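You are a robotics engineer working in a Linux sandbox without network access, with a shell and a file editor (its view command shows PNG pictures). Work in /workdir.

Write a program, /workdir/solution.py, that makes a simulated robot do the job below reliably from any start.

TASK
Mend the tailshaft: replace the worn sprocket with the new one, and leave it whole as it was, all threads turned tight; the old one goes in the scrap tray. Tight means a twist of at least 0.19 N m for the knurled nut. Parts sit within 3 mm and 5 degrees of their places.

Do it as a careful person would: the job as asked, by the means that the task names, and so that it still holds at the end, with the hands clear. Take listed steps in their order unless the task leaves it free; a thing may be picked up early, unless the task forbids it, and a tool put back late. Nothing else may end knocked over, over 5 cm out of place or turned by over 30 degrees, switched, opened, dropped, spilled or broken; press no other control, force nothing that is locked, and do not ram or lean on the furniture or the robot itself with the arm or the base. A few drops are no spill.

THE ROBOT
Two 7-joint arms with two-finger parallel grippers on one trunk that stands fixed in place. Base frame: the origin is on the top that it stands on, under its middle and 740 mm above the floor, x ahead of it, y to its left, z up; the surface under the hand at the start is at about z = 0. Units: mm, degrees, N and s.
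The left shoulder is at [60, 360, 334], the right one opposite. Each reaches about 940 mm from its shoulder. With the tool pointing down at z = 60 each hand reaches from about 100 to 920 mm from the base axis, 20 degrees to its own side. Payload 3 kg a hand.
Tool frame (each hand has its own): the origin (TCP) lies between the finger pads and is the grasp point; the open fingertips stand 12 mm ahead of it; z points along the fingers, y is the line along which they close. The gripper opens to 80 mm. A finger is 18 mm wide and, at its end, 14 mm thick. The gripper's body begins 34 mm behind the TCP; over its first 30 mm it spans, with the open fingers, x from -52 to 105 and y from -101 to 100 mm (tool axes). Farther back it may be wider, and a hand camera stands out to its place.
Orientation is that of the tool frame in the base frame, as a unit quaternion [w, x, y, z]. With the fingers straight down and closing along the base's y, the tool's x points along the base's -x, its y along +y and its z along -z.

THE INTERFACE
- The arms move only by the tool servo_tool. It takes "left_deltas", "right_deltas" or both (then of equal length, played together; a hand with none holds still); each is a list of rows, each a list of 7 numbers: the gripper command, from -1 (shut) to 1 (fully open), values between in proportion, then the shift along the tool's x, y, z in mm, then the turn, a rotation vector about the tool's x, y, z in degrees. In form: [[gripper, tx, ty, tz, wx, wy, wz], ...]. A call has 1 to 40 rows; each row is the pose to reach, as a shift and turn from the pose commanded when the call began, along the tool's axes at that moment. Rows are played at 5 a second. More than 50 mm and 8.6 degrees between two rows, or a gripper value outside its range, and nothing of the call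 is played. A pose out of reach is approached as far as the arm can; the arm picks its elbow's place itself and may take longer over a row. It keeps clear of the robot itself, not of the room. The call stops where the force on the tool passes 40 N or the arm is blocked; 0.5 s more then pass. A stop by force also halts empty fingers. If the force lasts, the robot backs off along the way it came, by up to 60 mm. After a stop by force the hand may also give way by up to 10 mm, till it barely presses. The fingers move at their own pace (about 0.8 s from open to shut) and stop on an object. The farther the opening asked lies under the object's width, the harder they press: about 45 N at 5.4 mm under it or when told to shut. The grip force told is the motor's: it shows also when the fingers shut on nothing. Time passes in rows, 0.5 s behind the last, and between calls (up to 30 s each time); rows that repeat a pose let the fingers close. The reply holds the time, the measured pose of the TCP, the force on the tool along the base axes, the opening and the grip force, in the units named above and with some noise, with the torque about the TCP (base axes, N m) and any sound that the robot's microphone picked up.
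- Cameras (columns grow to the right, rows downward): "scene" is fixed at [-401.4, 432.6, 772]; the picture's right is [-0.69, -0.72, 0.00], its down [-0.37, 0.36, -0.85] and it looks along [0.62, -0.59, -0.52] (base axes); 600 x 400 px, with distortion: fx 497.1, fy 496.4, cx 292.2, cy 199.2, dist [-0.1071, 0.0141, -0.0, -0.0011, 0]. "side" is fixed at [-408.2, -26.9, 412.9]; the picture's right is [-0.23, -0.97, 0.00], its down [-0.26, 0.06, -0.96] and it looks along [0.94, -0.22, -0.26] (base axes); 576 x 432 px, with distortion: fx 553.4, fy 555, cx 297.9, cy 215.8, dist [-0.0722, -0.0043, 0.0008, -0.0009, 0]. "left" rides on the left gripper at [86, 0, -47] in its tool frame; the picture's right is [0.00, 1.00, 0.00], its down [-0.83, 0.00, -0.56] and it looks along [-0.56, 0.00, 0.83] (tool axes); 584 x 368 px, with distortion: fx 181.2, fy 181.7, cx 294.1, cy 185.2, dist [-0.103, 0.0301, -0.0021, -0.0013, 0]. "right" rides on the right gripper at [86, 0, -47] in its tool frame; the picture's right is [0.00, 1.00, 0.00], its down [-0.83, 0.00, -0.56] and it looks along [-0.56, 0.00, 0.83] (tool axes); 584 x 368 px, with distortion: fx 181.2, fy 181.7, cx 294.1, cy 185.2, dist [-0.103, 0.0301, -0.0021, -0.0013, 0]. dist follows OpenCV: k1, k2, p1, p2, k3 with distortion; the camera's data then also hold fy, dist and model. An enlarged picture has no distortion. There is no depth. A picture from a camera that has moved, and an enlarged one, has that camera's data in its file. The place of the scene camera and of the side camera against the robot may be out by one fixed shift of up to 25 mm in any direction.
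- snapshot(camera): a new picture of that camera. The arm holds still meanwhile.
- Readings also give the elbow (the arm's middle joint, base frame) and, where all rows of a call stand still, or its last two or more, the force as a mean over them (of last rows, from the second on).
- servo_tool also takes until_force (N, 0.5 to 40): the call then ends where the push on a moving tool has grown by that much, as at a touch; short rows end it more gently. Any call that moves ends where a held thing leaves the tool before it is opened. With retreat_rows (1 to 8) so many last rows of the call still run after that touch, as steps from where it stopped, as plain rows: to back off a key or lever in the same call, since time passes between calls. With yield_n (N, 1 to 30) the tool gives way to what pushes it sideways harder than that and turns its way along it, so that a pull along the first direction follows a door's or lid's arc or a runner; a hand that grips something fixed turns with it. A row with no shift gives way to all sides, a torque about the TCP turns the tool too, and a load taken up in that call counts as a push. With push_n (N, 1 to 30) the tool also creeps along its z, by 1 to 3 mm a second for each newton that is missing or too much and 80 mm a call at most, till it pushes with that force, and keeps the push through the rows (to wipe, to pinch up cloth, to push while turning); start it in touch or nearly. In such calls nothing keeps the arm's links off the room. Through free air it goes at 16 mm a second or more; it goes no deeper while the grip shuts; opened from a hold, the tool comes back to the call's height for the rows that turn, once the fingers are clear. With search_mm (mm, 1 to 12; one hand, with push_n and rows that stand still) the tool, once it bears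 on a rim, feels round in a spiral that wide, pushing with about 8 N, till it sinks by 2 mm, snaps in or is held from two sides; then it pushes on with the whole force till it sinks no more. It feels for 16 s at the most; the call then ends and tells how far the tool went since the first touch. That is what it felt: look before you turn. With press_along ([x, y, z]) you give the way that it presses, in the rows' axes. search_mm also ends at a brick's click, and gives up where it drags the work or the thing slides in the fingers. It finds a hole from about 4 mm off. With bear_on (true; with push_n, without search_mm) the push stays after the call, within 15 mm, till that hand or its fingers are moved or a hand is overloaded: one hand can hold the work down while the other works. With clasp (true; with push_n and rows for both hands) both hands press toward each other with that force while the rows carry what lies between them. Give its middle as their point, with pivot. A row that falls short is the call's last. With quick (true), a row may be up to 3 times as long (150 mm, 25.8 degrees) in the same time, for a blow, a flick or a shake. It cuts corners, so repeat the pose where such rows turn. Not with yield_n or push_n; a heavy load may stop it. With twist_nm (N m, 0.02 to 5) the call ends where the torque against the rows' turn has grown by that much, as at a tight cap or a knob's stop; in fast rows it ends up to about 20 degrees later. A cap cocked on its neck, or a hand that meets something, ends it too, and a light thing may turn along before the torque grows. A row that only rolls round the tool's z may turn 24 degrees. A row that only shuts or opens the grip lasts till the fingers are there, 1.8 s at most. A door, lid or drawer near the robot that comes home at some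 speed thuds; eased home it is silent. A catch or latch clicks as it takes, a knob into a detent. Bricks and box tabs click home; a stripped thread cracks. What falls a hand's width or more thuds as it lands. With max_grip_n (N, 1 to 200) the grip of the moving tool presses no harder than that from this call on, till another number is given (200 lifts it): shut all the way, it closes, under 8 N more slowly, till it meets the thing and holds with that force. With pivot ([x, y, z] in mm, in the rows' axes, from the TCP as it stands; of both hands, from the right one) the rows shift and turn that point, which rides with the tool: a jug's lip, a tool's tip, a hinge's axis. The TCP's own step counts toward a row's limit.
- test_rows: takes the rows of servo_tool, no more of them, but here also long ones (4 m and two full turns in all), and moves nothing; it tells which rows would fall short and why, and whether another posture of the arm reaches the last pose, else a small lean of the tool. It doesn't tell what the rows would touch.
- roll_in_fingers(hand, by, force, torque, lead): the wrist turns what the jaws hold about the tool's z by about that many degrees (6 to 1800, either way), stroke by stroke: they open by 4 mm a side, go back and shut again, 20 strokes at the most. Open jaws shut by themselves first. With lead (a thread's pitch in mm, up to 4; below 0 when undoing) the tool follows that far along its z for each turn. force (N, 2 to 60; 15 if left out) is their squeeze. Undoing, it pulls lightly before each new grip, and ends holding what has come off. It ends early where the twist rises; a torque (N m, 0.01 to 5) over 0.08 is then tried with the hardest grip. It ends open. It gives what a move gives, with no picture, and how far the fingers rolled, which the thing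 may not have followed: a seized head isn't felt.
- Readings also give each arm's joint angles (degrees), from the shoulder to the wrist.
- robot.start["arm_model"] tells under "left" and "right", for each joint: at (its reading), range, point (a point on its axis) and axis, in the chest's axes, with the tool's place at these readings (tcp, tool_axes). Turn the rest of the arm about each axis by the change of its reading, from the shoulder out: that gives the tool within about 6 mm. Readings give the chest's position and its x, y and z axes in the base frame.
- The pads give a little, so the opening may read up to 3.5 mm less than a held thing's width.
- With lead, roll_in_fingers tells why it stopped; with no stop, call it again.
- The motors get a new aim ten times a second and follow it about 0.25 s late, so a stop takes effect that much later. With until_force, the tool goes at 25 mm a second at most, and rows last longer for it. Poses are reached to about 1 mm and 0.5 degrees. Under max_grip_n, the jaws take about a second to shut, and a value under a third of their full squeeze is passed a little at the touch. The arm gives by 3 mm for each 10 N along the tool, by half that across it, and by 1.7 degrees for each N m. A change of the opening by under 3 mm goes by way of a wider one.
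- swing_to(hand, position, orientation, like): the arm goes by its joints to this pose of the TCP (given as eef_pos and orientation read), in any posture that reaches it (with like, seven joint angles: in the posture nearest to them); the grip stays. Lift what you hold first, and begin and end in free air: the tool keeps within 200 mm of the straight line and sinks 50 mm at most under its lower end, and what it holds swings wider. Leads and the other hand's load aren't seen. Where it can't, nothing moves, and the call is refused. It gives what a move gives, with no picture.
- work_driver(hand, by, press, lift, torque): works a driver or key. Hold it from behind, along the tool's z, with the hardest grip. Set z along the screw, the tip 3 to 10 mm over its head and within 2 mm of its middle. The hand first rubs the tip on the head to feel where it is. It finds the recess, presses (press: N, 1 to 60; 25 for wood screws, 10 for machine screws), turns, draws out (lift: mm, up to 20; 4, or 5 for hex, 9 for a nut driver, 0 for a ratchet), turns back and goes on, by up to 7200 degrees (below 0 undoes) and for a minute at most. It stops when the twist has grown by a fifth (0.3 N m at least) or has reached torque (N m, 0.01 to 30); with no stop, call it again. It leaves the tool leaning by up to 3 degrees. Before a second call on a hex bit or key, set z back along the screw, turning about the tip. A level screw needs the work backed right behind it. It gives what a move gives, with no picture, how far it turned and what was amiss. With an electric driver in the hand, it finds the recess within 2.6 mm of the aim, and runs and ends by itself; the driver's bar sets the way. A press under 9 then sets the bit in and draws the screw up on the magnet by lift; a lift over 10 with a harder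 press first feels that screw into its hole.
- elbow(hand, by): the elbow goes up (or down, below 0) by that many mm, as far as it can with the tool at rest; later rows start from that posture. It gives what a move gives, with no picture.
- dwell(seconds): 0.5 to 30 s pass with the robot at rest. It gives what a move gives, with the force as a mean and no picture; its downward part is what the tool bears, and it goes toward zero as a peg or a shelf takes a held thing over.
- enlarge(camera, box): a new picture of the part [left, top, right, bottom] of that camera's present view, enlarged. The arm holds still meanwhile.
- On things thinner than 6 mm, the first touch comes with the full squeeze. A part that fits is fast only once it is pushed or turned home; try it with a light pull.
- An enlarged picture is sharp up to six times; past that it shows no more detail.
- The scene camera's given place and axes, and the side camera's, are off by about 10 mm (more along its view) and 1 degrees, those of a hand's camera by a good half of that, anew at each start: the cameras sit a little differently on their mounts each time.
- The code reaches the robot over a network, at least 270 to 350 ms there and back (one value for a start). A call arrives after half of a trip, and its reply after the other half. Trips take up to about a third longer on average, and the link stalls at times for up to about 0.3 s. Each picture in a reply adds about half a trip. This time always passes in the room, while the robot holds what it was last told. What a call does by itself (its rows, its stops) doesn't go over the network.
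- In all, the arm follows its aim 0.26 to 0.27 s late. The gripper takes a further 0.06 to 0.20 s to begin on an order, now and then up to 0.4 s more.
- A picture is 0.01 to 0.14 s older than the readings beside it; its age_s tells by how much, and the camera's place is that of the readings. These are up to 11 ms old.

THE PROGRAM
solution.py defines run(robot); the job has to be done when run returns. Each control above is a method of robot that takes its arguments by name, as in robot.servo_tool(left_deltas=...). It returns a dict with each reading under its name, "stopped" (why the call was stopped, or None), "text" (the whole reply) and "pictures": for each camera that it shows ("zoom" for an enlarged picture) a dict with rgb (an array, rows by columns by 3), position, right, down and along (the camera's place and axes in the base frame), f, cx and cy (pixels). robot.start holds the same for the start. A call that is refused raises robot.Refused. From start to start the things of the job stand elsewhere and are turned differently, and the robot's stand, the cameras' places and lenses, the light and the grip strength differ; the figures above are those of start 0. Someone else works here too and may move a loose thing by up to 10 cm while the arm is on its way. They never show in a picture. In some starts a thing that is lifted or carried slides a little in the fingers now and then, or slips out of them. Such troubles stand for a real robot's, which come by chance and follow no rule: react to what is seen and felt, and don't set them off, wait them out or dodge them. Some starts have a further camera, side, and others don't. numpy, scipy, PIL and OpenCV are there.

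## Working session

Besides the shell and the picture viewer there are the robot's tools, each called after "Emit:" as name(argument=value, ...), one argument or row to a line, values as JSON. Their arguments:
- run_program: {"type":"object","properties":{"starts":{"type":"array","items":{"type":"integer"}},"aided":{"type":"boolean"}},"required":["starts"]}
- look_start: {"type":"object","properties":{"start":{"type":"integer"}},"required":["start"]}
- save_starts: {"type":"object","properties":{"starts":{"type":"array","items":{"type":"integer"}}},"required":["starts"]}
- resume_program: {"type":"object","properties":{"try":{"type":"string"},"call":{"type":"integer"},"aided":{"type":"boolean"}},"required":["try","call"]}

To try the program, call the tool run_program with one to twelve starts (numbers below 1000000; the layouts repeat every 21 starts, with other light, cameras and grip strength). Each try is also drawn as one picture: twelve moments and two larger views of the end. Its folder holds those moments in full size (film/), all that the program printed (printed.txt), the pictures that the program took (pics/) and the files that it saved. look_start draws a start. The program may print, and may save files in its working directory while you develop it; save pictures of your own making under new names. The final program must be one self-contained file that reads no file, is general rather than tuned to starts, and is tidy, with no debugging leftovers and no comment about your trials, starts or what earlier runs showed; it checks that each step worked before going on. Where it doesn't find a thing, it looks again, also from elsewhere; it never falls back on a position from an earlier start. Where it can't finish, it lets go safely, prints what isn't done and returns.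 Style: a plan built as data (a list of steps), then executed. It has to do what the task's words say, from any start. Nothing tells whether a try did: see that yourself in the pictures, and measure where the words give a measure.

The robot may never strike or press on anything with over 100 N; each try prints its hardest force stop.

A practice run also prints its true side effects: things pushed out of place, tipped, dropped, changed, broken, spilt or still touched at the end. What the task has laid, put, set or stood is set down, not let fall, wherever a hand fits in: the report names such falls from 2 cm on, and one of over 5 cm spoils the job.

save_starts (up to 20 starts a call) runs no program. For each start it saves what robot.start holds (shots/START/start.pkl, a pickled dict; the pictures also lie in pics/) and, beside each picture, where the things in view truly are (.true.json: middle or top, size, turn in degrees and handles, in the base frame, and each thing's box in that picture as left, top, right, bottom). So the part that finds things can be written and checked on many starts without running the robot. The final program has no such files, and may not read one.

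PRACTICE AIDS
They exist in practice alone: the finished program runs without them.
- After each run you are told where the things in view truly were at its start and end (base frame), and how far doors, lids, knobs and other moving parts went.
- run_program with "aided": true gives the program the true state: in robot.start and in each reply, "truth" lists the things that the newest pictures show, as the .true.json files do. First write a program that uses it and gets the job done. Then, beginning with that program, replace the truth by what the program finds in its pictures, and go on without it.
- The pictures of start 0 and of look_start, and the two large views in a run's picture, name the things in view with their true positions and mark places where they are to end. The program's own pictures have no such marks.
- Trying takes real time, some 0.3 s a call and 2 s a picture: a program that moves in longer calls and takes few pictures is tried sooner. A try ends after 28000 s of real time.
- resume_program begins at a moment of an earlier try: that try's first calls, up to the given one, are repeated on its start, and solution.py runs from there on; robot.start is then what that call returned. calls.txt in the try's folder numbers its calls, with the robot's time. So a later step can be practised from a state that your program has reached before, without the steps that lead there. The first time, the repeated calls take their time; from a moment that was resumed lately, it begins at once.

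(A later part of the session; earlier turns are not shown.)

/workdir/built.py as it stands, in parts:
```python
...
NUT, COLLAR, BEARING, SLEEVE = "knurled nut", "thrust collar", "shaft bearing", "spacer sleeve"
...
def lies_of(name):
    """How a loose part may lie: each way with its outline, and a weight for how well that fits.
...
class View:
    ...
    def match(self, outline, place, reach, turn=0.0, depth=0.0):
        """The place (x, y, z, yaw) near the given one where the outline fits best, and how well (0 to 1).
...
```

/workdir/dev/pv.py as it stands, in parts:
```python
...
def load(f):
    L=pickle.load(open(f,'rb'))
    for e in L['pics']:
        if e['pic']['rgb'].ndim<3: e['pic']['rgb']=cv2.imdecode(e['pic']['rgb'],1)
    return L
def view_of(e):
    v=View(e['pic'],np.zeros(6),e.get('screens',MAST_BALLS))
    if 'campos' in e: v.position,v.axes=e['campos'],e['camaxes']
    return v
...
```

```bash
cd /workdir && cat src/80_job.py
```

```text
# ---------------------------------------------------------------- the job

GRIP, TWIST = 30.0, 0.3
NUT_GRASP = grasps_of(NUT)[0]
NUT_TCP = -grip_offset(NUT_GRASP)[2]  # how far the TCP is over the nut's underside
NUT_OPENING = 48.0
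MOST_SLIDE = 11.0  # how far a part may have sunk in the fingers and still be held


class Mender(Worker):
    """Carries out the steps of the plan."""

    def __init__(self, robot):
        super().__init__(robot)
        self.main = None  # the hand that works at the shaft

    def get_ready(self):
        """Choose the hand for the shaft, put the other away, and measure the shaft closely."""
        room, shaft = self.room, self.room.places[SHAFT][:2]
        for hand in HANDS:
            work = [[*shaft, 200], [*shaft, 450], [*(shaft + BASE[other(hand)][:2]) / 2, 550],
                    [*room.places[TRAY][:2], 300], [*room.places[NEW][:2], 300]]
            self.planner.choose_rest(hand, np.array(work))
        rolls = [self.planner.roll(hand, [*shaft, PARTS[NUT].seat + NUT_TCP], 30)[0] for hand in HANDS]
        if not any(rolls):
            raise Trouble("neither hand has room to turn the nut")
        self.main = min(filter(None, rolls), key=lambda stance: stance.cost).hand
        shaft = self.calibrate(self.main, NUT)[:2]
        for tilt, z in ((34, 260), (45, 230), (20, 300), (0, 280)):
            if self.look_from(self.main, poses_at([shaft], z, range(0, 360, 30), tilt)):
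                seen = self.sight(self.main, SHAFT, np.array([*shaft, 0, 0]), 3, 90)
                if seen:
                    room.lost.add(NEW)  # it was only seen from afar
                    return room.set_shaft(shaft, seen[1][3])
        raise Trouble("no picture shows how the shaft's foot is turned")

    def rise_from(self, place):
        if self.room.at_shaft(place):
            return SHAFT_TOP + 16 - place[2]
        return 50.0 if self.room.in_tray(place) else 40.0

    def stances_at(self, hand, name, grasp, place, period):
        """Stances in which the hand has a part at a place, in steps of period from the place's yaw."""
        room, at_shaft = self.room, self.room.at_shaft(place)
        if at_shaft and (not grasp.fits_shaft or name == NUT and hand != self.main):
            return []
        poses = holding_poses(place, place[3] + np.arange(0, 360, period), grasp.tilt, grip_offset(grasp))
        return self.planner.stances(hand, poses, self.rise_from(place), tool_balls(opening_for(grasp)),
                                    [name] + room.stack() * at_shaft)

    def nut_stance(self, height):
        """The stance for turning the nut, and half the angle of a stroke."""
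        position = [*self.room.places[SHAFT][:2], height + NUT_TCP]
        return self.planner.roll(self.main, position, SHAFT_TOP + 16 - height)

    def no_room(self, purpose):
        self.planner.refused.clear()
        return Trouble(f"there is no room to {purpose}")

    def hand_cost(self, hand):
        return 0 if hand == self.main else 20

    def next_holds(self, name):
        """A few holds by which a part could go on from the bench to where it belongs."""
        holds = (Hold(name, hand, grasp, 0.0) for hand in (self.main, other(self.main)) for grasp in grasps_of(name))
        return list(islice((hold for hold in holds if self.delivery(hold, TRAY if name == WORN else SHAFT)), 3))

    def onward_cost(self, holds, place):
        """How hard it would be to take a part from a place by one of these holds, however it is turned."""
        cost = 150
        for name, hand, grasp, _ in holds:
            stances = self.stances_at(hand, name, grasp, place, 15) if cost > 25 else []
            if len(stances) > 2:
                cost = min(cost, 0.7 * stances[2].cost + self.hand_cost(hand))
        return cost

    def delivery(self, hold, goal):
        """The best stance in which to let go of a held part at its goal, and its place then; or None."""
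        room, (name, hand, grasp, turn), period = self.room, hold, 15
        if goal == SHAFT:
            places = [room.places[SHAFT] + [0, 0, THREAD_START if name == NUT else PARTS[name].seat, -turn]]
            period = 90 if PARTS[name].square else period
        elif goal == TRAY:
            spots = from_local(patch((0, 20, -20), [0], TRAY_FLOOR), room.places[TRAY][[0, 1, 3]])
            places, period = [np.append(spot, 0) for spot in spots], 5
        else:
            places = islice(room.free_spots(name, hand), 60)
        best, next_holds = None, self.next_holds(name) if goal == BENCH else None
        for rank, place in enumerate(places):
            if best and best[0].cost < 14 + 1.5 * rank:
                break
            stances = self.stances_at(hand, name, grasp, place, period)
            if stances:
                cost = stances[0].cost + 1.5 * rank + (self.onward_cost(next_holds, place) if next_holds else 0)
                if best is None or cost < best[0].cost:
                    best = stances[0]._replace(cost=cost), np.append(place[:3], stances[0].pose[3] + turn)
        return best

    def best_grasp(self, name, goal, detour):
        """How to take a part: the hold, the stance, and whether that hold gets it to its goal."""
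        place, ways = self.room.places[name], []
        for hand in (self.main, other(self.main)):
            for rank, grasp in enumerate(grasps_of(name, self.room.lies[name])):
                handicap = self.hand_cost(hand) + 2 * rank
                if ways and min(way[0] for way in ways) < 25 + handicap:
                    break
                keyed = goal == SHAFT and grasp.fits_shaft and PARTS[name].square
                for stance in self.stances_at(hand, name, grasp, place, grasp.period)[:4 if keyed else 1]:
                    hold = Hold(name, hand, grasp, place[3] - stance.pose[3])
                    onward = None if grasp.landing else self.delivery(hold, goal)
                    cost = handicap + stance.cost + (onward[0].cost if onward else detour)
                    ways.append((cost, hold, stance, bool(onward)))
        if not ways:
            self.room.lost.add(name)
            raise self.no_room(f"take the {name}")
        return min(ways, key=lambda way: way[0])[1:]

    def slide(self, hand, z, force, gentle=0.0):
        """Go straight up or down to a height, stopping at a touch; gives how far short the hand ended."""
        self.arms.send(hand, *self.arms.upright_line(hand, z, 10, gentle), until_force=force)
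        self.check_hold()
        return abs(self.arms.pose(hand)[2] - z)

    def lower(self, stance, force):
        """Lower the held part till it touches; gives how far over the stance's height that was."""
        self.slide(stance.hand, stance.pose[2] - 3, force, gentle=10)
        return self.arms.pose(stance.hand)[2] - stance.pose[2]

    def grip(self, hold, force=GRIP, way_there=()):
        """Go through the poses on the way there with the jaws open, and shut them on the part."""
        hand = hold.hand
        poses = [*way_there] or [self.arms.aimed(hand)]
        self.arms.play(hand, np.array(poses + poses[-1:]), [self.arms.opening[hand]] * len(poses) + [0],
                       max_grip_n=force)
        width = self.arms.width(hand)
        if not -5 < width - hold.grasp.width < 3:
            raise Trouble(f"the jaws closed to {width:.0f} mm on the {hold.name}")
        self.hold = hold

    def lift(self, stance):
        hand, top = stance.hand, stance.pose[2] + stance.rise
        for _ in range(3):
            if self.slide(hand, top, 15) < 5:
                del self.room.places[self.hold.name]
                return
            self.arms.stay(hand, 4, yield_n=1.5)
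        raise Trouble(f"the {self.hold.name} does not lift off")

    def let_go(self, stance, place):
        hold, self.hold = self.hold, None
        self.room.places[hold.name] = place
        self.arms.set_jaws(hold.hand, opening_for(hold.grasp))
        self.slide(hold.hand, stance.pose[2] + stance.rise, 10)

    def calibrate_on_a_part(self, hand):
        """Calibrate a hand's camera on the loose part that it can best get round."""
        room = self.room

        def views_of(name):
            poses = poses_at([room.places[name][:2]], 75, range(0, 360, 20), 0)
            return len(self.planner.stances(hand, poses, 0, self.balls(hand))) - 20 * (name in room.lost)

        loose = [name for name in PARTS if not room.on_shaft(name) and room.lies[name] == UPRIGHT]
        name = max(loose or [NUT], key=views_of)
        room.lost.add(name)
        room.places[name] = self.calibrate(hand, name)
        room.lost.discard(name)

    def pick(self, hold, stance):
        """Take a part up; False if the plan for it has to be made anew."""
        room, arms, (name, hand, grasp, _), pose = self.room, self.arms, hold, stance.pose
        if hand not in self.mounts:
            self.calibrate_on_a_part(hand)
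            return False
        if not self.approach(stance):
            return False
        arms.set_jaws(hand, opening_for(grasp))
        if not room.on_shaft(name) and room.lies[name] != ON_EDGE:
            last, lie = room.places[name], room.lies[name]
            found = self.measure(hand, name, last, 12)
            if found is None:
                room.lost.add(name)
                return False
            room.places[name], turned_by = found, wrap(found[3] - last[3], 90)
            if np.hypot(*(found - last)[:2]) > 3 or abs(turned_by) > 4 or room.lies[name] != lie:
                return False
            pose = holding_poses(found, pose[3] + turned_by, grasp.tilt, grip_offset(grasp))[0]
        line = [raised(pose, stance.rise - down) for down in np.linspace(0, stance.rise, 2 + int(stance.rise // 10))]
        arms.play(hand, np.array(line), until_force=5)
        if arms.pose(hand)[2] - pose[2] > 2.5:
            self.planner.refused.append(stance)
            raise Trouble(f"the hand met something on its way down to the {name}")
        self.grip(hold)
        self.lift(stance)
        self.hold = hold._replace(grasp=grasp.landing or grasp)
        return True

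    def set_down(self, goal):
        """Lay the held part on the bench or in the tray; it stays held if the place turns out not to do."""
        room, hold = self.room, self.hold
        stance, place = self.delivery(hold, goal) or (None, None)
        if stance is None:
            raise self.no_room(f"lay the {hold.name} down")
        if not self.approach(stance) or goal == TRAY and not self.tray_is_there():
            return
        if self.lower(stance, 3) > 7 + 10 * len(room.taken):
            room.taken.append(place[:2])
            self.slide(hold.hand, stance.pose[2] + stance.rise, 10)
            return
        room.taken.clear()
        self.let_go(stance, place)
        if goal == TRAY or room.lies[hold.name] != UPRIGHT:
            self.confirm(hold.name)

    def tray_is_there(self):
        last = self.room.places[TRAY]
        if likeness([self.wide(self.hand)], paint_of(TRAY), last[None, [0, 1, 3]])[0] > LIKELY[TRAY]:
            return True
        self.search(TRAY)
        return False

    def confirm(self, name):
        """Look whether a part that was just let go lies where it should."""
        room = self.room
        if room.on_shaft(name):
            found = self.find_on_shaft(self.hand, name)
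        else:
            found = self.measure(self.hand, name, room.places[name], 14)
        if found is None:
            room.lost.add(name)
        else:
            room.places[name] = found

    def feel_in(self, hand, reach=4):
        """Feel round for the way on, and push the held part in as far as it goes."""
        self.arms.stay(hand, 2, push_n=8, search_mm=reach, press_along=(-UP @ self.arms.aim[hand][1]).tolist())
        self.check_hold()

    def wriggle(self, hand):
        """Turn the held part to and fro under a light push, to bring its square onto the shaft's."""
        pose, offset = self.arms.aimed(hand), grip_offset(self.hold.grasp)
        middle = pose[:3] + from_local(offset[None], (0, 0, pose[3]))[0]
        poses = holding_poses(middle, pose[3] + 7 * np.sin(np.linspace(0, 2 * np.pi, 25)), pose[4], offset)
        self.arms.play(hand, poses, push_n=4, press_along=(-UP @ tool_axes(pose)).tolist(), twist_nm=0.3)
        self.check_hold()

    def slide_on(self):
        """Put the held part over the shaft and down to its seat."""
        hold, hand = self.hold, self.hold.hand
        stance, place = self.delivery(hold, SHAFT) or (None, None)
        if stance is None:
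            raise self.no_room(f"fit the {hold.name}")
        if not self.approach(stance):
            return
        over, caught = self.lower(stance, 4), np.clip(snag_of(hold.name) - place[2] - 2, 4.5, MOST_SLIDE)
        for count, reach in enumerate((4, 7, 4)):
            if over < (caught if count else 2):
                break
            if count == 2 and PARTS[hold.name].square:
                self.wriggle(hand)
            self.feel_in(hand, reach)
            over = self.lower(stance, 4)
        if over > MOST_SLIDE:
            raise Trouble(f"the {hold.name} does not go down the shaft")
        self.let_go(stance, place)
        if abs(over) > 2:
            self.confirm(hold.name)

    def rolling(self, stance, angle, z=None):
        """Poses that bring the upright hand to the height z and roll it to an angle from the stance's."""
        pose = self.arms.aimed(stance.hand)
        start = wrap(pose[3] - stance.pose[3])
        angles = np.linspace(start, angle, 1 + int(np.ceil(abs(angle - start) / 23.9)))
        rolls = [[*stance.pose[:2], pose[2] if z is None else z, stance.pose[3] + a, 0] for a in angles]
        return np.vstack([pose, rolls])

    def stroke(self, stance, half, way, z, force, **options):
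        """Grip the nut at the height z and turn it one stroke, clockwise if way is 1; it stays gripped."""
        self.hold, self.arms.opening[stance.hand] = None, NUT_OPENING
        self.grip(Hold(NUT, stance.hand, NUT_GRASP, 0.0), force, self.rolling(stance, way * half, z))
        return self.arms.play(stance.hand, self.rolling(stance, -way * half)[1:], **options)

    def nut_is_free(self, hand):
        z = self.arms.aimed(hand)[2]
        free = self.slide(hand, z + 4, 4) < 1.2
        if not free:
            self.slide(hand, z, 20)
        return free

    def go_to_nut(self, height):
        for _ in range(6):
            stance, half = self.nut_stance(height)
            if stance is None:
                break
            if self.approach(stance):
                return stance, half
        raise self.no_room("turn the nut")

    def reach_nut(self, height):
        stance, half = self.go_to_nut(height)
        self.arms.set_jaws(stance.hand, NUT_OPENING)
        if self.slide(stance.hand, stance.pose[2], 5) > 2.5:
            raise Trouble("the hand met something on its way down to the nut")
        return stance, half

    def unscrew(self):
        """Run the nut up its thread and lift it off."""
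        height = min(self.room.places[NUT][2], THREAD_START)
        stance, half = self.reach_nut(height)
        travel = PITCH * half / 180
        for count in range(int(2 * (THREAD_START - PARTS[NUT].seat) / travel)):
            self.stroke(stance, half, -1, min(height + travel / 2, THREAD_START) + NUT_TCP, 45 if count < 2 else GRIP)
            height = self.room.places[NUT][2] = min(height + travel, THREAD_START)
            if height > THREAD_START - 0.5 and self.nut_is_free(stance.hand):
                return self.lift(stance)
        raise Trouble("the nut does not come off its thread")

    def start_nut(self):
        """Put the held nut on the shaft and turn it till its thread holds."""
        stance, half = self.go_to_nut(THREAD_START)
        hand = stance.hand
        for _ in range(3):
            self.arms.play(hand, self.rolling(stance, half))
            if self.lower(stance, 3) > 2:
                self.feel_in(hand)
            self.arms.play(hand, self.rolling(stance, -half), push_n=4)
            self.check_hold()
            height = self.arms.pose(hand)[2] - NUT_TCP
            if not self.nut_is_free(hand):
                return self.let_go(stance, self.room.places[SHAFT] + [0, 0, min(height, THREAD_START - 0.3), 0])
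            self.slide(hand, stance.pose[2] + 10, 10)
        raise Trouble("the nut's thread does not take")

    def tighten(self):
        """Run the nut down, turn it tight, and see that it is on its seat."""
        self.bring(NUT, SHAFT)
        place, seat = self.room.places[NUT], PARTS[NUT].seat
        stance, half = self.reach_nut(place[2])
        hand, travel, twisted = stance.hand, PITCH * half / 180, None
        while place[2] - travel > seat + 0.2 and not twisted:
            twisted = self.stroke(stance, half, 1, place[2] - travel / 2 + NUT_TCP, 12, twist_nm=0.12)
            place[2] -= travel
        self.hold, angle = None, min(2 * half, 150)
        for _ in range(int((place[2] - seat + 3 * PITCH) / travel)):
            self.arms.opening[hand] = NUT_OPENING
            self.arms.play(hand, self.rolling(stance, half, place[2] + NUT_TCP))
            if "twist" in (self.arms.twist(hand, angle, TWIST) or ""):
                break
            place[2] = max(place[2] - PITCH * angle / 360, seat)
        else:
            raise Trouble("the nut turns on and does not get tight")
        self.slide(hand, stance.pose[2] + stance.rise, 10)
        self.search(NUT)
        if self.room.places[NUT][2] > seat + 1:
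            self.bring(NUT, BENCH)
            raise Trouble("the nut got tight above its seat")

    def is_at(self, name, goal):
        room = self.room
        if name in room.lost or name not in room.places:
            return False
        place = room.places[name]
        if goal == SHAFT:
            return room.at_shaft(place) and place[2] < (THREAD_START if name == NUT else PARTS[name].seat + 1)
        if goal == TRAY:
            return room.in_tray(place)
        return room.lies[name] == UPRIGHT and not room.in_tray(place) and not room.at_shaft(place)

    def recover(self):
        """After a trouble: get the hand clear, with its part if that is loose, and doubt what lay near."""
        room, arms, hand = self.room, self.arms, self.hand
        here = arms.pose(hand)
        if self.hold and self.hold.name in room.places:
            room.lost.add(self.hold.name)
            self.hold = None
        if not self.hold:
            arms.set_jaws(hand, arms.width(hand) + 16 if arms.width(hand) > 15 else 50)
        near = [name for name, place in room.places.items() if np.hypot(*(place[:2] - here[:2])) < 30]
        top = SHAFT_TOP + 60 if SHAFT in near else 90
        if here[2] < top:
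            self.slide(hand, top, 20)
        room.lost.update(name for name in near if name in PARTS and not room.on_shaft(name))

    def bring(self, name, goal):
        """Get a part to its goal, by way of the bench where one hold won't do."""
        room, detour, target = self.room, 45, BENCH
        for _ in range(24):
            if self.hold and target != SHAFT:
                self.set_down(target)
            elif self.hold:
                self.start_nut() if name == NUT else self.slide_on()
            elif name in room.lost:
                self.search(name)
            elif self.is_at(name, goal):
                return
            elif name == NUT and room.on_shaft(NUT):
                self.unscrew()
            else:
                hold, stance, direct = self.best_grasp(name, goal, detour)
                if self.pick(hold, stance):
                    target, detour = (goal, detour) if direct else (BENCH, 2 * detour)
        raise Trouble(f"the {name} did not get there")

    def make_sure(self, name, goal):
        """Look whether a part is still at its goal, and bring it back if it is not."""
        if not self.hold:
            self.search(name)
        self.bring(name, goal)

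    def carry_out(self, step):
        """Do a step, and again after a mishap."""
        for tries_left in reversed(range(step.tries)):
            try:
                return step.action(self, *step.arguments)
            except Trouble as trouble:
                if not tries_left or isinstance(trouble, Lost):
                    raise
                print(f"Trying again, as {trouble}.")
                with suppress(Trouble):
                    self.recover()

    def stand_clear(self):
        """Lay down what is still held, and take both hands away from the work."""
        if self.hold or self.main:
            with suppress(Trouble):
                if self.hold:
                    self.recover()
                for _ in range(5):
                    if self.hold:
                        self.set_down(BENCH)
        for hand in (self.hand, other(self.hand)):
            with suppress(Trouble):
                self.retire(hand)


Step = namedtuple("Step", "text action arguments tries")
OVER_SPROCKET = (NUT, COLLAR, BEARING, SLEEVE, DISC)
PLAN = [
    Step("find the things", Mender.survey, (), 2),
    Step("measure the shaft", Mender.get_ready, (), 2),
    *(Step(f"take the {name} off", Mender.bring, (name, BENCH), 7) for name in OVER_SPROCKET),
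    Step(f"lay the {WORN} in the {TRAY}", Mender.bring, (WORN, TRAY), 7),
    *(Step(f"put the {name} on", Mender.bring, (name, SHAFT), 7) for name in (NEW, *reversed(OVER_SPROCKET))),
    Step(f"tighten the {NUT}", Mender.tighten, (), 4),
    Step(f"see that the {WORN} still lies in the {TRAY}", Mender.make_sure, (WORN, TRAY), 3),
]


def run(robot):
    mender = Mender(robot)
    for index, step in enumerate(PLAN):
        try:
            mender.carry_out(step)
        except Trouble as trouble:
            print(f"Stopped, as {trouble}. Not done: " + "; ".join(left.text for left in PLAN[index:]) + ".")
            break
    else:
        print("The tailshaft is mended.")
    mender.stand_clear()
```

```bash
cd /workdir && cat dev/log.py dev/pv.py dev/lg.sh dev/tip.py; ls data dev; df -h /workdir | tail -1
```

```text
# ======== development logging (not part of the solution)
import pickle, time, traceback
np.set_printoptions(precision=1,suppress=True,linewidth=200)
LOG=open('log.txt','w'); PICS=[]; STATE=dict(t=0,truth=None,cpu=time.process_time())
def say(*a): print(f"{STATE['t']:6.1f}",*a,file=LOG,flush=True)
def f1(x): return '['+' '.join(f'{v:.1f}' for v in np.ravel(x))+']'
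_call=Arms.call
def _logged_call(self,method,**k):
    cpu=time.process_time()-STATE['cpu']
    try: r=_call(self,method,**k)
    except self.robot.Refused as e:
        say('  REFUSED',method,str(e)[:200]); raise
    finally: STATE['cpu']=time.process_time()
    STATE['t']=r.get('t',STATE['t']); STATE['n']=STATE.get('n',0)+1
    if r.get('truth'): STATE['truth']=r['truth']
    h=k.get('hand') or k.get('camera') or ('left' if 'left_deltas' in k else 'right' if 'right_deltas' in k else STATE.get('h','left')); STATE['h']=h
    opts={a:(b if not isinstance(b,list) else len(b)) for a,b in k.items() if a not in('hand','camera','position','orientation','like','press_along','box')}
    extra=''
    if method=='test_rows': extra=' '.join(l for l in r['text'].split('\n') if 'short' in l)[:150]
    elif method in('snapshot','enlarge'):
        p=r['pictures'].get('zoom') or r['pictures'][h]; PICS.append(dict(hand=h,pic=p,t=STATE['t'],truth=r.get('truth'),tool=self.place(h),width=self.width(h),joints={x:self.joints(x) for x in HANDS},matches=[])); extra=f'pic {len(PICS)-1}'
    else:
        extra=f"{f1(self.pose(h))} w {self.width(h):.1f} F {f1(r[h+'_wrist_force'])}"
        if method=='swing_to': extra+=f' q {self.joints(h).round().astype(int).tolist()}'
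        if method=='roll_in_fingers': extra+=f" rolled {r.get('fingers rolled')} q7 {self.joints(h)[6]:.0f}"
        odd=[l for l in r['text'].split('\n') if any(w in l for w in('sound','heard','out of reach','microphone'))]
        if odd: extra+=' !! '+' '.join(odd)[:160]
    say(f"  #{STATE['n']}",method,h[0],' '.join(f'{a.replace("left_","").replace("right_","")}={b}' for a,b in opts.items()),extra,('STOP '+r['stopped'][:170].replace('the force on the tool changed by as much as was asked; the commanded pose now lies on the row\'s line, as far along as the tool got','touch')) if r.get('stopped') else '',f'cpu {cpu:.1f}' if cpu>0.5 else '')
    return r
Arms.call=_logged_call
def true_of(name):
    name=NUT if name==SHAFT else name
    t=[x for x in (STATE['truth'] or []) if x['name']==name and 'centre' in x and not(name==DISC and abs(x['centre'][2]-32)<1 and x['centre'][2]>20)]
    return f"true {t[0]['centre']} yaw {t[0]['yaw']} tilt {t[0].get('tilt')}" if t else ''
_outline=outline_of
def outline_of(name):
    STATE['name']=name; return _outline(name)
_match=View.match
def _logged_match(self,outline,place,*a,**k):
    p,q=_match(self,outline,place,*a,**k); n=STATE['name']
    say('    match',n,'from',f1(place),'->',f1(p),f'q {q:.2f}',true_of(n))
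    if PICS: PICS[-1]['matches'].append((n,place.copy(),p.copy(),q,a)); PICS[-1]['screens']=self.screens; PICS[-1]['campos']=self.position; PICS[-1]['camaxes']=self.axes
    return p,q
View.match=_logged_match
_sightings=sightings
def sightings(views,name,*a):
    r=_sightings(views,name,*a); say('    sightings',name,len(views),'views',[f'{f1(p)} {s:.2f}' for p,s in r[:3]],true_of(name)); return r
_fit_mount=fit_mount
def fit_mount(*a):
    r=_fit_mount(*a); say('    mount',np.round(r[0],2).tolist(),np.round(r[1],2).tolist(),f'miss {r[2]:.2f}'); return r
def _wrap(cls,name,show):
    f=getattr(cls,name)
    def g(self,*a,**k):
        say(name,show(self,*a,**k))
        try: return f(self,*a,**k)
        except Trouble as e: say('TROUBLE in',name,':',e); raise
    setattr(cls,name,g); return g
_wrap(Mender,'pick',lambda s,h,st:f'{h.name} {h.hand} tilt {h.grasp.tilt} w {h.grasp.width} pose {f1(st.pose)} cost {st.cost:.0f}')
_wrap(Worker,'approach',lambda s,st:f'{st.hand} {f1(st.pose)} rise {st.rise:.0f} cost {st.cost:.0f}')
for _n in('set_down','search','confirm','slide_on','unscrew','start_nut','recover','feel_in','wriggle','calibrate'): _wrap(Mender,_n,lambda s,*a:str(a))
_run=run
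def run(robot):
    global PLAN
    def step(text,action):
        def g(m,*a):
            STATE['m']=m; say('=====',text); return action(m,*a)
        return g
    PLAN=[x._replace(action=step(x.text,x.action)) for x in (CUT(PLAN) if 'CUT' in globals() else PLAN)]
    try: _run(robot)
    except Exception: say(traceback.format_exc()); print(traceback.format_exc()[-600:])
    finally:
        m=STATE.get('m'); say('end',m and {k:f1(v) for k,v in m.room.places.items()},m and m.room.leaflet)
        for p in PICS: p['pic']=dict(p['pic'],rgb=cv2.imencode('.jpg',p['pic']['rgb'],[1,97])[1]) if globals().get('JPG') else p['pic']
        pickle.dump(dict(pics=PICS,low=m and m.room.seen_low,mounts=m and m.mounts,places=m and m.room.places,leaflet=m and m.room.leaflet,start={h:robot.start['pictures'][h] for h in HANDS},start_joints={h:robot.start[h+'_joint angles'] for h in HANDS}),open('log.pkl','wb'))
# usage: python3 dev/pv.py log.pkl cols width i j k ...   -> viz/a.png with the matched outlines
import sys,pickle
exec(open('/workdir/built.py').read())
np.set_printoptions(precision=1,suppress=True,linewidth=160)
def load(f):
    L=pickle.load(open(f,'rb'))
    for e in L['pics']:
        if e['pic']['rgb'].ndim<3: e['pic']['rgb']=cv2.imdecode(e['pic']['rgb'],1)
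    return L
def view_of(e):
    v=View(e['pic'],np.zeros(6),e.get('screens',MAST_BALLS))
    if 'campos' in e: v.position,v.axes=e['campos'],e['camaxes']
    return v
def tile(e,i,w,marks=True,gamma=0.7):
    im=(255*(e['pic']['rgb'][...,::-1]/255.)**gamma).astype('u1').copy(); v=view_of(e)
    if e['matches'] and marks:
        n,p0,p,q,a=max(e['matches'],key=lambda m:m[3]); P=placed(outline_of(n)[:,:3],p)
        for u,s in zip(v.pixels(P),v.sees(P)): cv2.circle(im,tuple(np.clip(u,-9,9999).round().astype(int).tolist()),2,(0,255,0) if s else (0,0,255),-1)
        cv2.putText(im,f'{n} {q:.2f}',(60,25),0,.8,(0,255,255),2)
    cv2.putText(im,str(i),(5,25),0,.8,(0,255,255),2)
    return cv2.resize(im,(w,int(w*368/584)),interpolation=cv2.INTER_AREA)
def montage(T,cols,out='/workdir/viz/a.png'):
    T=T+[0*T[0]]*(-len(T)%cols); cv2.imwrite(out,np.vstack([np.hstack(T[i:i+cols]) for i in range(0,len(T),cols)]))
if __name__=='__main__' and len(sys.argv)>4:
    L=load(sys.argv[1]); montage([tile(L['pics'][int(i)],i,int(sys.argv[3])) for i in sys.argv[4:]],int(sys.argv[2]))
#!/bin/sh
# usage: dev/lg.sh rundir [from to]   compact log;  no range: only the notable lines
f=/workdir/runs/$1/log.txt
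if [ -n "$2" ]; then awk -v a=$2 -v b=$3 '{t=$1+0; if (t>=a && t<=b) print}' $f | grep -v "test_rows . deltas=[0-9]* *$" | sed 's/servo_tool/sv/; s/deltas=/n/; s/stopped in row/row/; s/([a-z]* hand)//; s/  */ /g' | cut -c1-${W:-190}
else grep -E "=====|TROUBLE|REFUSED s[ev]|!!|Trace|Error|search \(|wriggle|short|calibrate|confirm|force on the tool passed|blocked|left the" $f | sed 's/servo_tool/sv/; s/deltas=/n/; s/  */ /g; s/===== //' | cut -c1-${W:-170} | awk '/^ ?[0-9.]+ (take|put|lay|find|measure|tighten|see) /{printf "%s:%s ", int($1), substr($2,1,1) substr($4,1,2) substr($5,1,3); next} {print ""; print}' | grep -v '^$'; echo; fi

def capsize(m,name,wrong=False):
    room=m.room; p=PARTS[name]; place=room.places[name]
    if wrong: g=grasps_of(name,ON_EDGE)[0]; sts=m.stances_at(m.main,name,g,place,180); sts.sort(key=lambda s:-abs(wrap(s.pose[3]-STATE['az'])))
    else: g=tipping_grasp(p.radius,p.height/2,2*p.radius,5,47,-30); sts=m.stances_at(m.main,name,g,place,5)
    st=sts[0]; hold=Hold(name,m.main,g,0.0); say('capsize',name,f1(st.pose))
    assert m.approach(st); m.arms.set_jaws(m.main,opening_for(g)); m.slide(m.main,st.pose[2],5); m.grip(hold); m.lift(st); m.hold=hold._replace(grasp=g.landing)
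    room.lies[name]=ON_EDGE
    while m.hold: m.set_down(BENCH)
    STATE['az']=m.arms.pose(m.main)[3]+180
    if name in room.lost: m.search(name)
    say('capsized',name,room.lies[name],f1(room.places[name]),true_of(name))
def report(m,name): m.search(name); say('RIGHTED',name,m.room.lies[name],f1(m.room.places[name]),true_of(name))
def flip(m):
    capsize(m,NUT)
    if m.room.lies[NUT]==ON_EDGE: STATE['az']+=0; capsize(m,NUT,True)
def CUT(p):
    out=p[:3]+[Step('flip',flip,(),1),p[2],Step('r',report,(NUT,),1),Step('c',capsize,(NUT,),1),p[2],Step('r',report,(NUT,),1)]
    for s in p[3:6]: out+=[s,Step('c',capsize,s.arguments[:1],1),s,Step('r',report,s.arguments[:1],1)]
    return out
data:
full_17.pkl
mast5.pkl
probe_0.pkl
probe_11.pkl
probe_12.pkl
probe_7.pkl
r18_0.pkl
r18_14.pkl
r18_18.pkl
r18_2.pkl
r18_8.pkl
r18_9.pkl
r20_1.pkl
r20_10.pkl
r20_11.pkl
r20_12.pkl
r20_13.pkl
r20_15.pkl
r20_3.pkl
r20_4.pkl
r20_6.pkl
r20_7.pkl
r20_8.pkl
r20_9.pkl
r21_1.pkl
r21_12.pkl
r21_5.pkl
survey_0.pkl
survey_1.pkl
survey_13.pkl
survey_15.pkl
survey_18.pkl
survey_2.pkl
survey_3.pkl
survey_7.pkl
survey_8.pkl
survey_9.pkl
sv_11.pkl
sv_5.pkl
sv_9.pkl

dev:
c1.py
c2.py
c3.py
cams5.py
e1.py
e10.py
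e2.py
e3.py
e4.py
e5.py
e6.py
e7.py
e8.py
e9.py
kin0.py
lg.sh
lib0.py
lib1.py
log.py
overs.py
probe.py
pv.py
rad.py
sv.py
sv2.py
sv3.py
t1.py
t2.py
t3.py
t4.py
t5.py
tip.py
util.py
v1.py
v2.py
xlib.py
/dev/vda        252G  2.4G   79G   3% /
```

```bash
cd /workdir && cat > dev/flip.py <<'E'
import glob
exec(open('/workdir/dev/pv.py').read().split("if __name__")[0])
rows=[]
for f in sorted(glob.glob('data/r2[01]_*.pkl')):
    L=load(f)
    for i,e in enumerate(L['pics']):
        ms=[m for m in e['matches'] if m[0]==NUT and m[1][2]<10]
        if not ms: continue
        t=[x for x in (e['truth'] or []) if x['name']==NUT]
        if not t or t[0]['centre'][2]>30: continue
        t=t[0]; v=view_of(e); p0=ms[0][1]
        if np.hypot(*(np.array(t['centre'][:2])-p0[:2]))>12: continue
        qs=[v.match(o,p0,12,0,0.03)[1] for lie,o,w in lies_of(NUT)[:2]]
        d=v.position-np.array(t['centre']); ang=np.degrees(np.arctan2(np.hypot(*d[:2]),d[2]))
        print(f[5:-4],i,'tilt',t.get('tilt'),'ang %.0f dist %.0f'%(ang,np.linalg.norm(d)),'q %.2f %.2f ratio %.2f'%(*qs,qs[1]/max(qs[0],.01)))
E
python3 dev/flip.py 2>&1 | awk '{print}' | head -90
```

```text
r20_1 24 tilt 0 ang 43 dist 127 q 0.50 0.31 ratio 0.63
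r20_11 12 tilt 180 ang 48 dist 338 q 0.44 0.53 ratio 1.21
r20_11 31 tilt 180 ang 45 dist 319 q 0.43 0.48 ratio 1.10
r20_11 33 tilt 180 ang 45 dist 319 q 0.39 0.48 ratio 1.24
r20_11 35 tilt 180 ang 45 dist 319 q 0.43 0.47 ratio 1.09
r20_11 37 tilt 180 ang 45 dist 319 q 0.43 0.47 ratio 1.11
r20_11 39 tilt 180 ang 45 dist 319 q 0.40 0.47 ratio 1.16
r20_11 41 tilt 180 ang 45 dist 319 q 0.40 0.47 ratio 1.16
r20_12 22 tilt 0 ang 44 dist 130 q 0.55 0.36 ratio 0.66
r20_15 17 tilt 180 ang 36 dist 382 q 0.37 0.51 ratio 1.41
r20_3 24 tilt 0 ang 43 dist 128 q 0.68 0.32 ratio 0.47
r20_4 126 tilt 0 ang 46 dist 120 q 0.65 0.38 ratio 0.58
r20_7 28 tilt 0 ang 44 dist 122 q 0.49 0.32 ratio 0.65
r20_8 27 tilt 0 ang 46 dist 123 q 0.63 0.33 ratio 0.52
r20_9 32 tilt 0 ang 61 dist 181 q 0.53 0.35 ratio 0.67
r20_9 34 tilt 0 ang 52 dist 201 q 0.61 0.32 ratio 0.53
r20_9 36 tilt 0 ang 52 dist 201 q 0.61 0.32 ratio 0.52
r20_9 38 tilt 0 ang 52 dist 201 q 0.61 0.32 ratio 0.53
r20_9 40 tilt 0 ang 52 dist 201 q 0.61 0.32 ratio 0.53
r20_9 42 tilt 0 ang 52 dist 201 q 0.61 0.32 ratio 0.53
r20_9 44 tilt 0 ang 52 dist 201 q 0.61 0.32 ratio 0.53
r21_1 10 tilt 90 ang 68 dist 114 q 0.21 0.18 ratio 0.86
r21_1 11 tilt 180 ang 59 dist 114 q 0.38 0.53 ratio 1.39
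r21_1 12 tilt 180 ang 10 dist 146 q 0.64 0.64 ratio 1.00
r21_1 15 tilt 0 ang 55 dist 90 q 0.64 0.33 ratio 0.52
r21_1 17 tilt 0 ang 55 dist 90 q 0.64 0.34 ratio 0.53
r21_1 18 tilt 90 ang 68 dist 112 q 0.23 0.12 ratio 0.50
r21_1 19 tilt 180 ang 60 dist 119 q 0.38 0.48 ratio 1.26
r21_1 20 tilt 180 ang 9 dist 146 q 0.61 0.65 ratio 1.06
r21_1 23 tilt 0 ang 55 dist 92 q 0.58 0.30 ratio 0.52
r21_1 25 tilt 0 ang 55 dist 92 q 0.58 0.30 ratio 0.53
r21_12 10 tilt 90 ang 69 dist 115 q 0.20 0.17 ratio 0.81
r21_12 11 tilt 180 ang 59 dist 117 q 0.36 0.55 ratio 1.53
r21_12 12 tilt 180 ang 9 dist 150 q 0.67 0.60 ratio 0.90
r21_12 13 tilt 90 ang 68 dist 116 q 0.18 0.14 ratio 0.80
r21_12 14 tilt 0 ang 58 dist 110 q 0.72 0.36 ratio 0.49
r21_12 16 tilt 0 ang 57 dist 111 q 0.70 0.36 ratio 0.51
r21_12 17 tilt 90 ang 68 dist 112 q 0.21 0.14 ratio 0.68
r21_12 18 tilt 180 ang 61 dist 120 q 0.30 0.57 ratio 1.89
r21_12 19 tilt 180 ang 9 dist 149 q 0.65 0.54 ratio 0.82
r21_12 21 tilt 180 ang 9 dist 149 q 0.67 0.55 ratio 0.82
r21_5 10 tilt 90 ang 65 dist 104 q 0.25 0.21 ratio 0.83
r21_5 11 tilt 0 ang 54 dist 101 q 0.75 0.36 ratio 0.47
r21_5 13 tilt 0 ang 54 dist 101 q 0.77 0.37 ratio 0.48
r21_5 17 tilt 0 ang 66 dist 132 q 0.44 0.24 ratio 0.56
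r21_5 19 tilt 0 ang 66 dist 132 q 0.48 0.24 ratio 0.50
```

```bash
cd /workdir && ls runs | tail -5; grep -n "capsize" runs/021_start12/log.txt | head -20; grep -n "passed" runs/021_start12/log.txt | cut -c1-220
```

```text
020_start8
020_start9
021_start1
021_start12
021_start5
107: 185.7 capsize knurled nut [340.0 -3.0 16.4 90.0 47.0]
130: 212.3 capsized knurled nut on edge [336.7 -4.0 0.0 56.8] true [337.0, -3.0, 18.0] yaw -33.0 tilt 90
131: 212.3 capsize knurled nut [335.3 -6.1 17.6 56.8 45.0]
152: 240.6 capsized knurled nut upside down [341.9 0.7 0.0 60.0] true [342.0, 1.0, 8.0] yaw -109.0 tilt 180
211: 299.8 capsize knurled nut [342.0 4.6 16.4 75.0 47.0]
234: 329.7 capsized knurled nut on edge [336.9 -3.5 0.0 62.4] true [338.0, -2.0, 18.0] yaw 150.0 tilt 90
294: 399.0 capsize thrust collar [341.9 -77.7 16.4 230.0 47.0]
314: 426.9 capsized thrust collar upright [325.6 -95.0 0.0 45.0] true [325.0, -96.0, 4.0] yaw 22.0 tilt 0
348: 462.6 capsize shaft bearing [262.3 -1.9 16.4 140.0 47.0]
369: 491.0 capsized shaft bearing on edge [356.5 70.5 0.0 44.9] true [358.0, 72.0, 18.0] yaw 135.0 tilt 90
446: 569.4 capsize spacer sleeve [283.0 120.5 16.4 190.0 47.0]
466: 595.5 capsized spacer sleeve on edge [281.6 121.3 0.0 -88.2] true [283.0, 124.0, 13.0] yaw 0.0 tilt 90
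385: 517.5   #236 servo_tool l deltas=9 until_force=3 [359.7 80.1 15.0 -135.0 -21.9] w 33.6 F [-1.1 0.4 1.3] STOP stopped in row 9 (left hand): the force on the tool passed its limit at 40 N (the readings are from after 
```

```bash
cd /workdir && sed -e 's/m\[1\]\[2\]<10/m[1][2]>100/; s/t\[0\]\[.centre.\]\[2\]>30/False/' dev/flip.py | sed "s/print(f\[5:-4\]/ang<25 and print(f[5:-4]/" > dev/flip2.py && python3 dev/flip2.py | awk '{print $NF, $6}' | sort -n | tr '\n' ';'; echo; W=220 dev/lg.sh 021_start12 490 540
```

```text
0.36 11;0.44 10;0.44 16;0.45 10;0.46 10;0.46 11;0.48 11;0.48 13;0.49 11;0.49 11;0.50 10;0.50 10;0.50 15;0.51 14;0.51 15;0.52 11;0.52 11;0.53 11;0.53 12;0.53 23;0.54 10;0.54 11;0.54 11;0.55 10;0.56 10;0.56 14;0.56 14;0.56 15;0.57 9;0.58 11;0.59 10;0.59 11;0.60 10;0.61 14;0.62 12;0.62 9;0.63 11;0.63 13;0.64 10;0.65 10;0.67 13;0.67 4;0.68 9;0.69 4;0.70 12;0.71 3;0.77 9;0.78 9;0.79 9;
 491.0 #224 sv l n5 until_force=10 [360.1 80.2 62.7 45.3 -29.7] w 50.7 F [0.3 -0.3 -0.7] 
 491.0 confirm ('shaft bearing',)
 491.0 #225 enlarge l pic 25 
 491.0 match shaft bearing from [360.0 80.0 0.0 45.0] -> [371.5 88.2 0.0 45.0] q 0.22 true [358.0, 72.0, 18.0] yaw 135.0 tilt 90
 491.0 match shaft bearing from [360.0 80.0 0.0 44.9] -> [356.5 70.5 0.0 44.9] q 0.57 true [358.0, 72.0, 18.0] yaw 135.0 tilt 90
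 491.0 capsized shaft bearing on edge [356.5 70.5 0.0 44.9] true [358.0, 72.0, 18.0] yaw 135.0 tilt 90
 491.0 ===== take the shaft bearing off
 491.0 pick shaft bearing left tilt 30 w 35.0 pose [356.5 70.5 17.5 224.9 30.0] cost 10
 491.0 approach left [356.5 70.5 17.5 224.9 30.0] rise 40 cost 10
 496.0 #226 swing_to l [351.8 -9.0 220.0 100.9 -5.7] w 50.7 F [-1.2 0.1 0.3] q [-42, 6, 88, 136, 20, 53, -45] cpu 1.9
 499.8 #227 swing_to l [356.7 71.1 57.4 -134.9 30.0] w 50.7 F [-1.3 -0.4 -0.1] q [44, 17, -6, 144, 58, 38, 30] 
 501.3 #229 sv l n1 [356.4 70.8 57.8 -135.1 30.0] w 50.7 F [-0.2 0.3 1.0] 
 504.0 #230 sv l n6 until_force=5 [356.4 69.5 17.5 -135.0 30.1] w 50.7 F [0.1 0.0 -0.2] 
 506.1 #231 sv l n2 max_grip_n=30.0 [356.3 69.6 17.9 -135.1 30.0] w 33.6 F [-0.3 0.5 0.8] 
 508.6 #232 sv l n4 until_force=15 [356.3 70.5 57.1 -135.2 30.0] w 33.6 F [0.2 -0.3 -1.0] 
 508.6 set_down ('bench',)
 508.6 approach left [360.0 80.0 16.1 225.0 -22.0] rise 40 cost 11
 511.6 #233 swing_to l [466.0 14.6 229.0 -105.0 22.0] w 33.6 F [-0.3 0.0 0.2] q [75, 4, -39, 133, 36, 41, 84] cpu 0.6
 513.7 #234 swing_to l [360.0 79.7 56.3 -135.2 -21.9] w 33.6 F [0.1 -0.6 -0.8] q [112, 30, -55, 152, 11, 16, 94] 
 517.5 #236 sv l n9 until_force=3 [359.7 80.1 15.0 -135.0 -21.9] w 33.6 F [-1.1 0.4 1.3] STOP row 9 : the force on the tool passed its limit at 40 N (the readings are from after the stop); the commanded pose is now the m
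 518.8 #237 sv l n1 [359.8 80.1 15.0 -135.0 -21.8] w 50.6 F [0.6 0.3 0.1] 
 521.5 #238 sv l n5 until_force=10 [360.0 79.5 54.6 -135.0 -21.8] w 50.6 F [-0.4 -0.1 -0.7] 
 521.5 confirm ('shaft bearing',)
 521.5 #239 enlarge l pic 26 
 521.5 match shaft bearing from [360.0 80.0 0.0 45.0] -> [373.3 67.1 0.0 45.0] q 0.21 true [359.0, 80.0, 11.0] yaw 180.0 tilt 18
 521.5 match shaft bearing from [360.0 80.0 0.0 -135.5] -> [350.0 73.9 0.0 -122.7] q 0.21 true [359.0, 80.0, 11.0] yaw 180.0 tilt 18
 521.5 search ('shaft bearing',)
 521.5 #240 snapshot l pic 27 cpu 1.5
 521.5 sightings scrap tray 1 views ['[95.0 -275.0 0.0 0.0] 0.00', '[95.0 -185.0 0.0 0.0] 0.00'] true [272.0, -204.0, 15.0] yaw -101.0 tilt 0
 521.5 sightings shaft bearing 1 views ['[340.1 50.1 0.0 0.0] 0.72', '[447.4 81.5 0.0 0.0] 0.65', '[449.5 113.0 0.0 0.0] 0.64'] true [359.0, 80.0, 11.0] yaw 180.0 tilt 18
 521.5 #241 enlarge l pic 28 
 521.5 match shaft bearing from [340.1 50.1 0.0 0.0] -> [339.8 50.2 0.0 0.0] q 0.31 true [359.0, 80.0, 11.0] yaw 180.0 tilt 18
 521.5 match shaft bearing from [340.1 50.1 0.0 -141.6] -> [331.0 43.5 0.0 -144.8] q 0.28 true [359.0, 80.0, 11.0] yaw 180.0 tilt 18
 521.5 #242 enlarge l pic 29 cpu 1.5
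 521.5 match shaft bearing from [447.4 81.5 0.0 0.0] -> [448.3 68.6 0.0 0.0] q 0.15 true [359.0, 80.0, 11.0] yaw 180.0 tilt 18
 521.5 match shaft bearing from [447.4 81.5 0.0 -155.4] -> [458.7 73.9 0.0 -143.7] q 0.05 true [359.0, 80.0, 11.0] yaw 180.0 tilt 18
 521.5 #243 enlarge l pic 30 cpu 1.4
 521.5 match shaft bearing from [446.9 59.4 0.0 0.0] -> [445.9 47.1 0.0 0.0] q 0.17 true [359.0, 80.0, 11.0] yaw 180.0 tilt 18
 521.5 match shaft bearing from [446.9 59.4 0.0 -162.1] -> [450.5 46.5 0.0 -157.7] q 0.08 true [359.0, 80.0, 11.0] yaw 180.0 tilt 18
 521.5 #244 enlarge l pic 31 cpu 1.5
 521.5 match shaft bearing from [449.5 113.0 0.0 0.0] -> [453.8 121.1 0.0 0.0] q 0.14 true [359.0, 80.0, 11.0] yaw 180.0 tilt 18
 521.5 match shaft bearing from [449.5 113.0 0.0 -147.1] -> [463.4 121.9 0.0 -152.2] q 0.04 true [359.0, 80.0, 11.0] yaw 180.0 tilt 18
 521.5 #245 enlarge l pic 32 cpu 1.4
 521.5 match shaft bearing from [436.2 -29.7 0.0 0.0] -> [437.2 -30.9 0.0 0.0] q 0.18 true [359.0, 80.0, 11.0] yaw 180.0 tilt 18
 521.5 match shaft bearing from [436.2 -29.7 0.0 166.0] -> [449.9 -30.6 0.0 94.5] q 0.15 true [359.0, 80.0, 11.0] yaw 180.0 tilt 18
 521.5 approach left [300.0 80.0 230.0 180.0 30.0] rise 0 cost 5
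 537.4 #246 swing_to l [300.1 79.9 229.6 179.7 29.9] w 50.6 F [0.0 -0.1 0.7] q [55, -9, -14, 144, 18, 69, 31] cpu 1.4
 537.4 #247 snapshot l pic 33 
 537.4 sightings scrap tray 1 views ['[267.5 -196.5 0.0 79.6] 0.83'] true [272.0, -204.0, 15.0] yaw -101.0 tilt 0
 537.4 sightings shaft bearing 1 views ['[400.2 -46.8 0.0 0.0] 0.77', '[338.7 50.8 0.0 0.0] 0.72', '[362.3 78.9 0.0 0.0] 0.72'] true [359.0, 80.0, 11.0] yaw 180.0 tilt 18
 537.4 #248 enlarge l pic 34 
 537.4 match shaft bearing from [362.3 78.9 0.0 0.0] -> [362.1 81.4 0.0 0.0] q 0.37 true [359.0, 80.0, 11.0] yaw 180.0 tilt 18
 537.4 match shaft bearing from [362.3 78.9 0.0 179.0] -> [349.3 91.4 0.0 130.6] q 0.25 true [359.0, 80.0, 11.0] yaw 180.0 tilt 18
 537.4 ===== r
 537.4 search ('shaft bearing',)
 537.4 #249 snapshot l pic 35 cpu 1.6
 537.4 sightings scrap tray 1 views ['[264.5 -196.2 0.0 79.1] 0.87'] true [272.0, -204.0, 15.0] yaw -101.0 tilt 0
 537.4 sightings shaft bearing 1 views ['[399.8 -46.8 0.0 0.0] 0.77', '[338.1 50.2 0.0 0.0] 0.72', '[357.4 82.1 0.0 0.0] 0.72'] true [359.0, 80.0, 11.0] yaw 180.0 tilt 18
 537.4 #250 enlarge l pic 36 
 537.4 match shaft bearing from [357.4 82.1 0.0 0.0] -> [360.8 82.0 0.0 0.0] q 0.36 true [359.0, 80.0, 11.0] yaw 180.0 tilt 18
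 537.4 match shaft bearing from [357.4 82.1 0.0 -179.4] -> [348.5 91.7 0.0 -221.8] q 0.26 true [359.0, 80.0, 11.0] yaw 180.0 tilt 18
 537.4 RIGHTED shaft bearing upright [360.8 82.0 0.0 0.0] true [359.0, 80.0, 11.0] yaw 180.0 tilt 18
 537.4 ===== take the spacer sleeve off
 537.4 pick spacer sleeve left tilt 45 w 28.0 pose [165.1 -52.7 94.4 104.3 45.0] cost 2
 537.4 approach left [165.1 -52.7 94.4 104.3 45.0] rise 68 cost 2
```

```bash
cd /workdir && grep -n "RIGHTED\|^ *[0-9.]* end" runs/021_start12/log.txt | cut -c1-400; python3 dev/pv.py data/r21_12.pkl 2 584 25 26 33 34; grep -n "knurled nut" runs/021_start12/log.txt | tail -8 | cut -c1-200
```

```text
209: 299.8 RIGHTED knurled nut upright [342.8 7.5 0.0 0.0] true [343.0, 8.0, 8.0] yaw 119.0 tilt 0
274: 368.3 RIGHTED knurled nut upright [341.3 -2.7 0.0 0.0] true [342.0, -3.0, 8.0] yaw -151.0 tilt 180
323: 426.9 RIGHTED thrust collar upright [325.4 -95.0 0.0 0.0] true [325.0, -96.0, 4.0] yaw 22.0 tilt 0
427: 537.4 RIGHTED shaft bearing upright [360.8 82.0 0.0 0.0] true [359.0, 80.0, 11.0] yaw 180.0 tilt 18
512: 635.5 RIGHTED spacer sleeve upright [278.7 60.3 0.0 0.0] true [280.0, 60.0, 8.0] yaw -37.0 tilt 0
514: 639.9 end {'scrap tray': '[269.3 -186.1 0.0 80.5]', 'tailshaft': '[164.5 -50.3 0.0 89.3]', 'new sprocket': '[194.2 165.4 0.0 -14.2]', 'guide disc': '[164.5 -50.3 66.0 89.3]', 'worn sprocket': '[164.5 -50.3 38.0 89.3]', 'knurled nut': '[341.3 -2.7 0.0 0.0]', 'thrust collar': '[325.4 -95.0 0.0 0.0]', 'shaft bearing': '[360.8 82.0 0.0 0.0]', 'spacer sleeve': '[278.7 60.3 0.0 0.0]'} [556.  -40.  
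264: 368.3     match knurled nut from [341.5 -3.0 0.0 75.0] -> [341.3 -2.7 0.0 75.0] q 0.65 true [342.0, -3.0, 8.0] yaw -151.0 tilt 180
265: 368.3     match knurled nut from [341.5 -3.0 0.0 75.0] -> [341.0 -3.3 0.0 75.0] q 0.54 true [342.0, -3.0, 8.0] yaw -151.0 tilt 180
267: 368.3 search ('knurled nut',)
270: 368.3     sightings knurled nut 1 views ['[342.5 -1.2 0.0 0.0] 0.87', '[273.5 -14.5 0.0 0.0] 0.71', '[178.5 9.2 0.0 0.0] 0.69'] true [342.0, -3.0, 8.0] yaw -151.0 tilt 180
272: 368.3     match knurled nut from [342.5 -1.2 0.0 0.0] -> [341.3 -2.7 0.0 0.0] q 0.67 true [342.0, -3.0, 8.0] yaw -151.0 tilt 180
273: 368.3     match knurled nut from [342.5 -1.2 0.0 0.0] -> [341.2 -3.4 0.0 0.0] q 0.55 true [342.0, -3.0, 8.0] yaw -151.0 tilt 180
274: 368.3 RIGHTED knurled nut upright [341.3 -2.7 0.0 0.0] true [342.0, -3.0, 8.0] yaw -151.0 tilt 180
514: 639.9 end {'scrap tray': '[269.3 -186.1 0.0 80.5]', 'tailshaft': '[164.5 -50.3 0.0 89.3]', 'new sprocket': '[194.2 165.4 0.0 -14.2]', 'guide disc': '[164.5 -50.3 66.0 89.3]', 'worn sprocket': '[1
```

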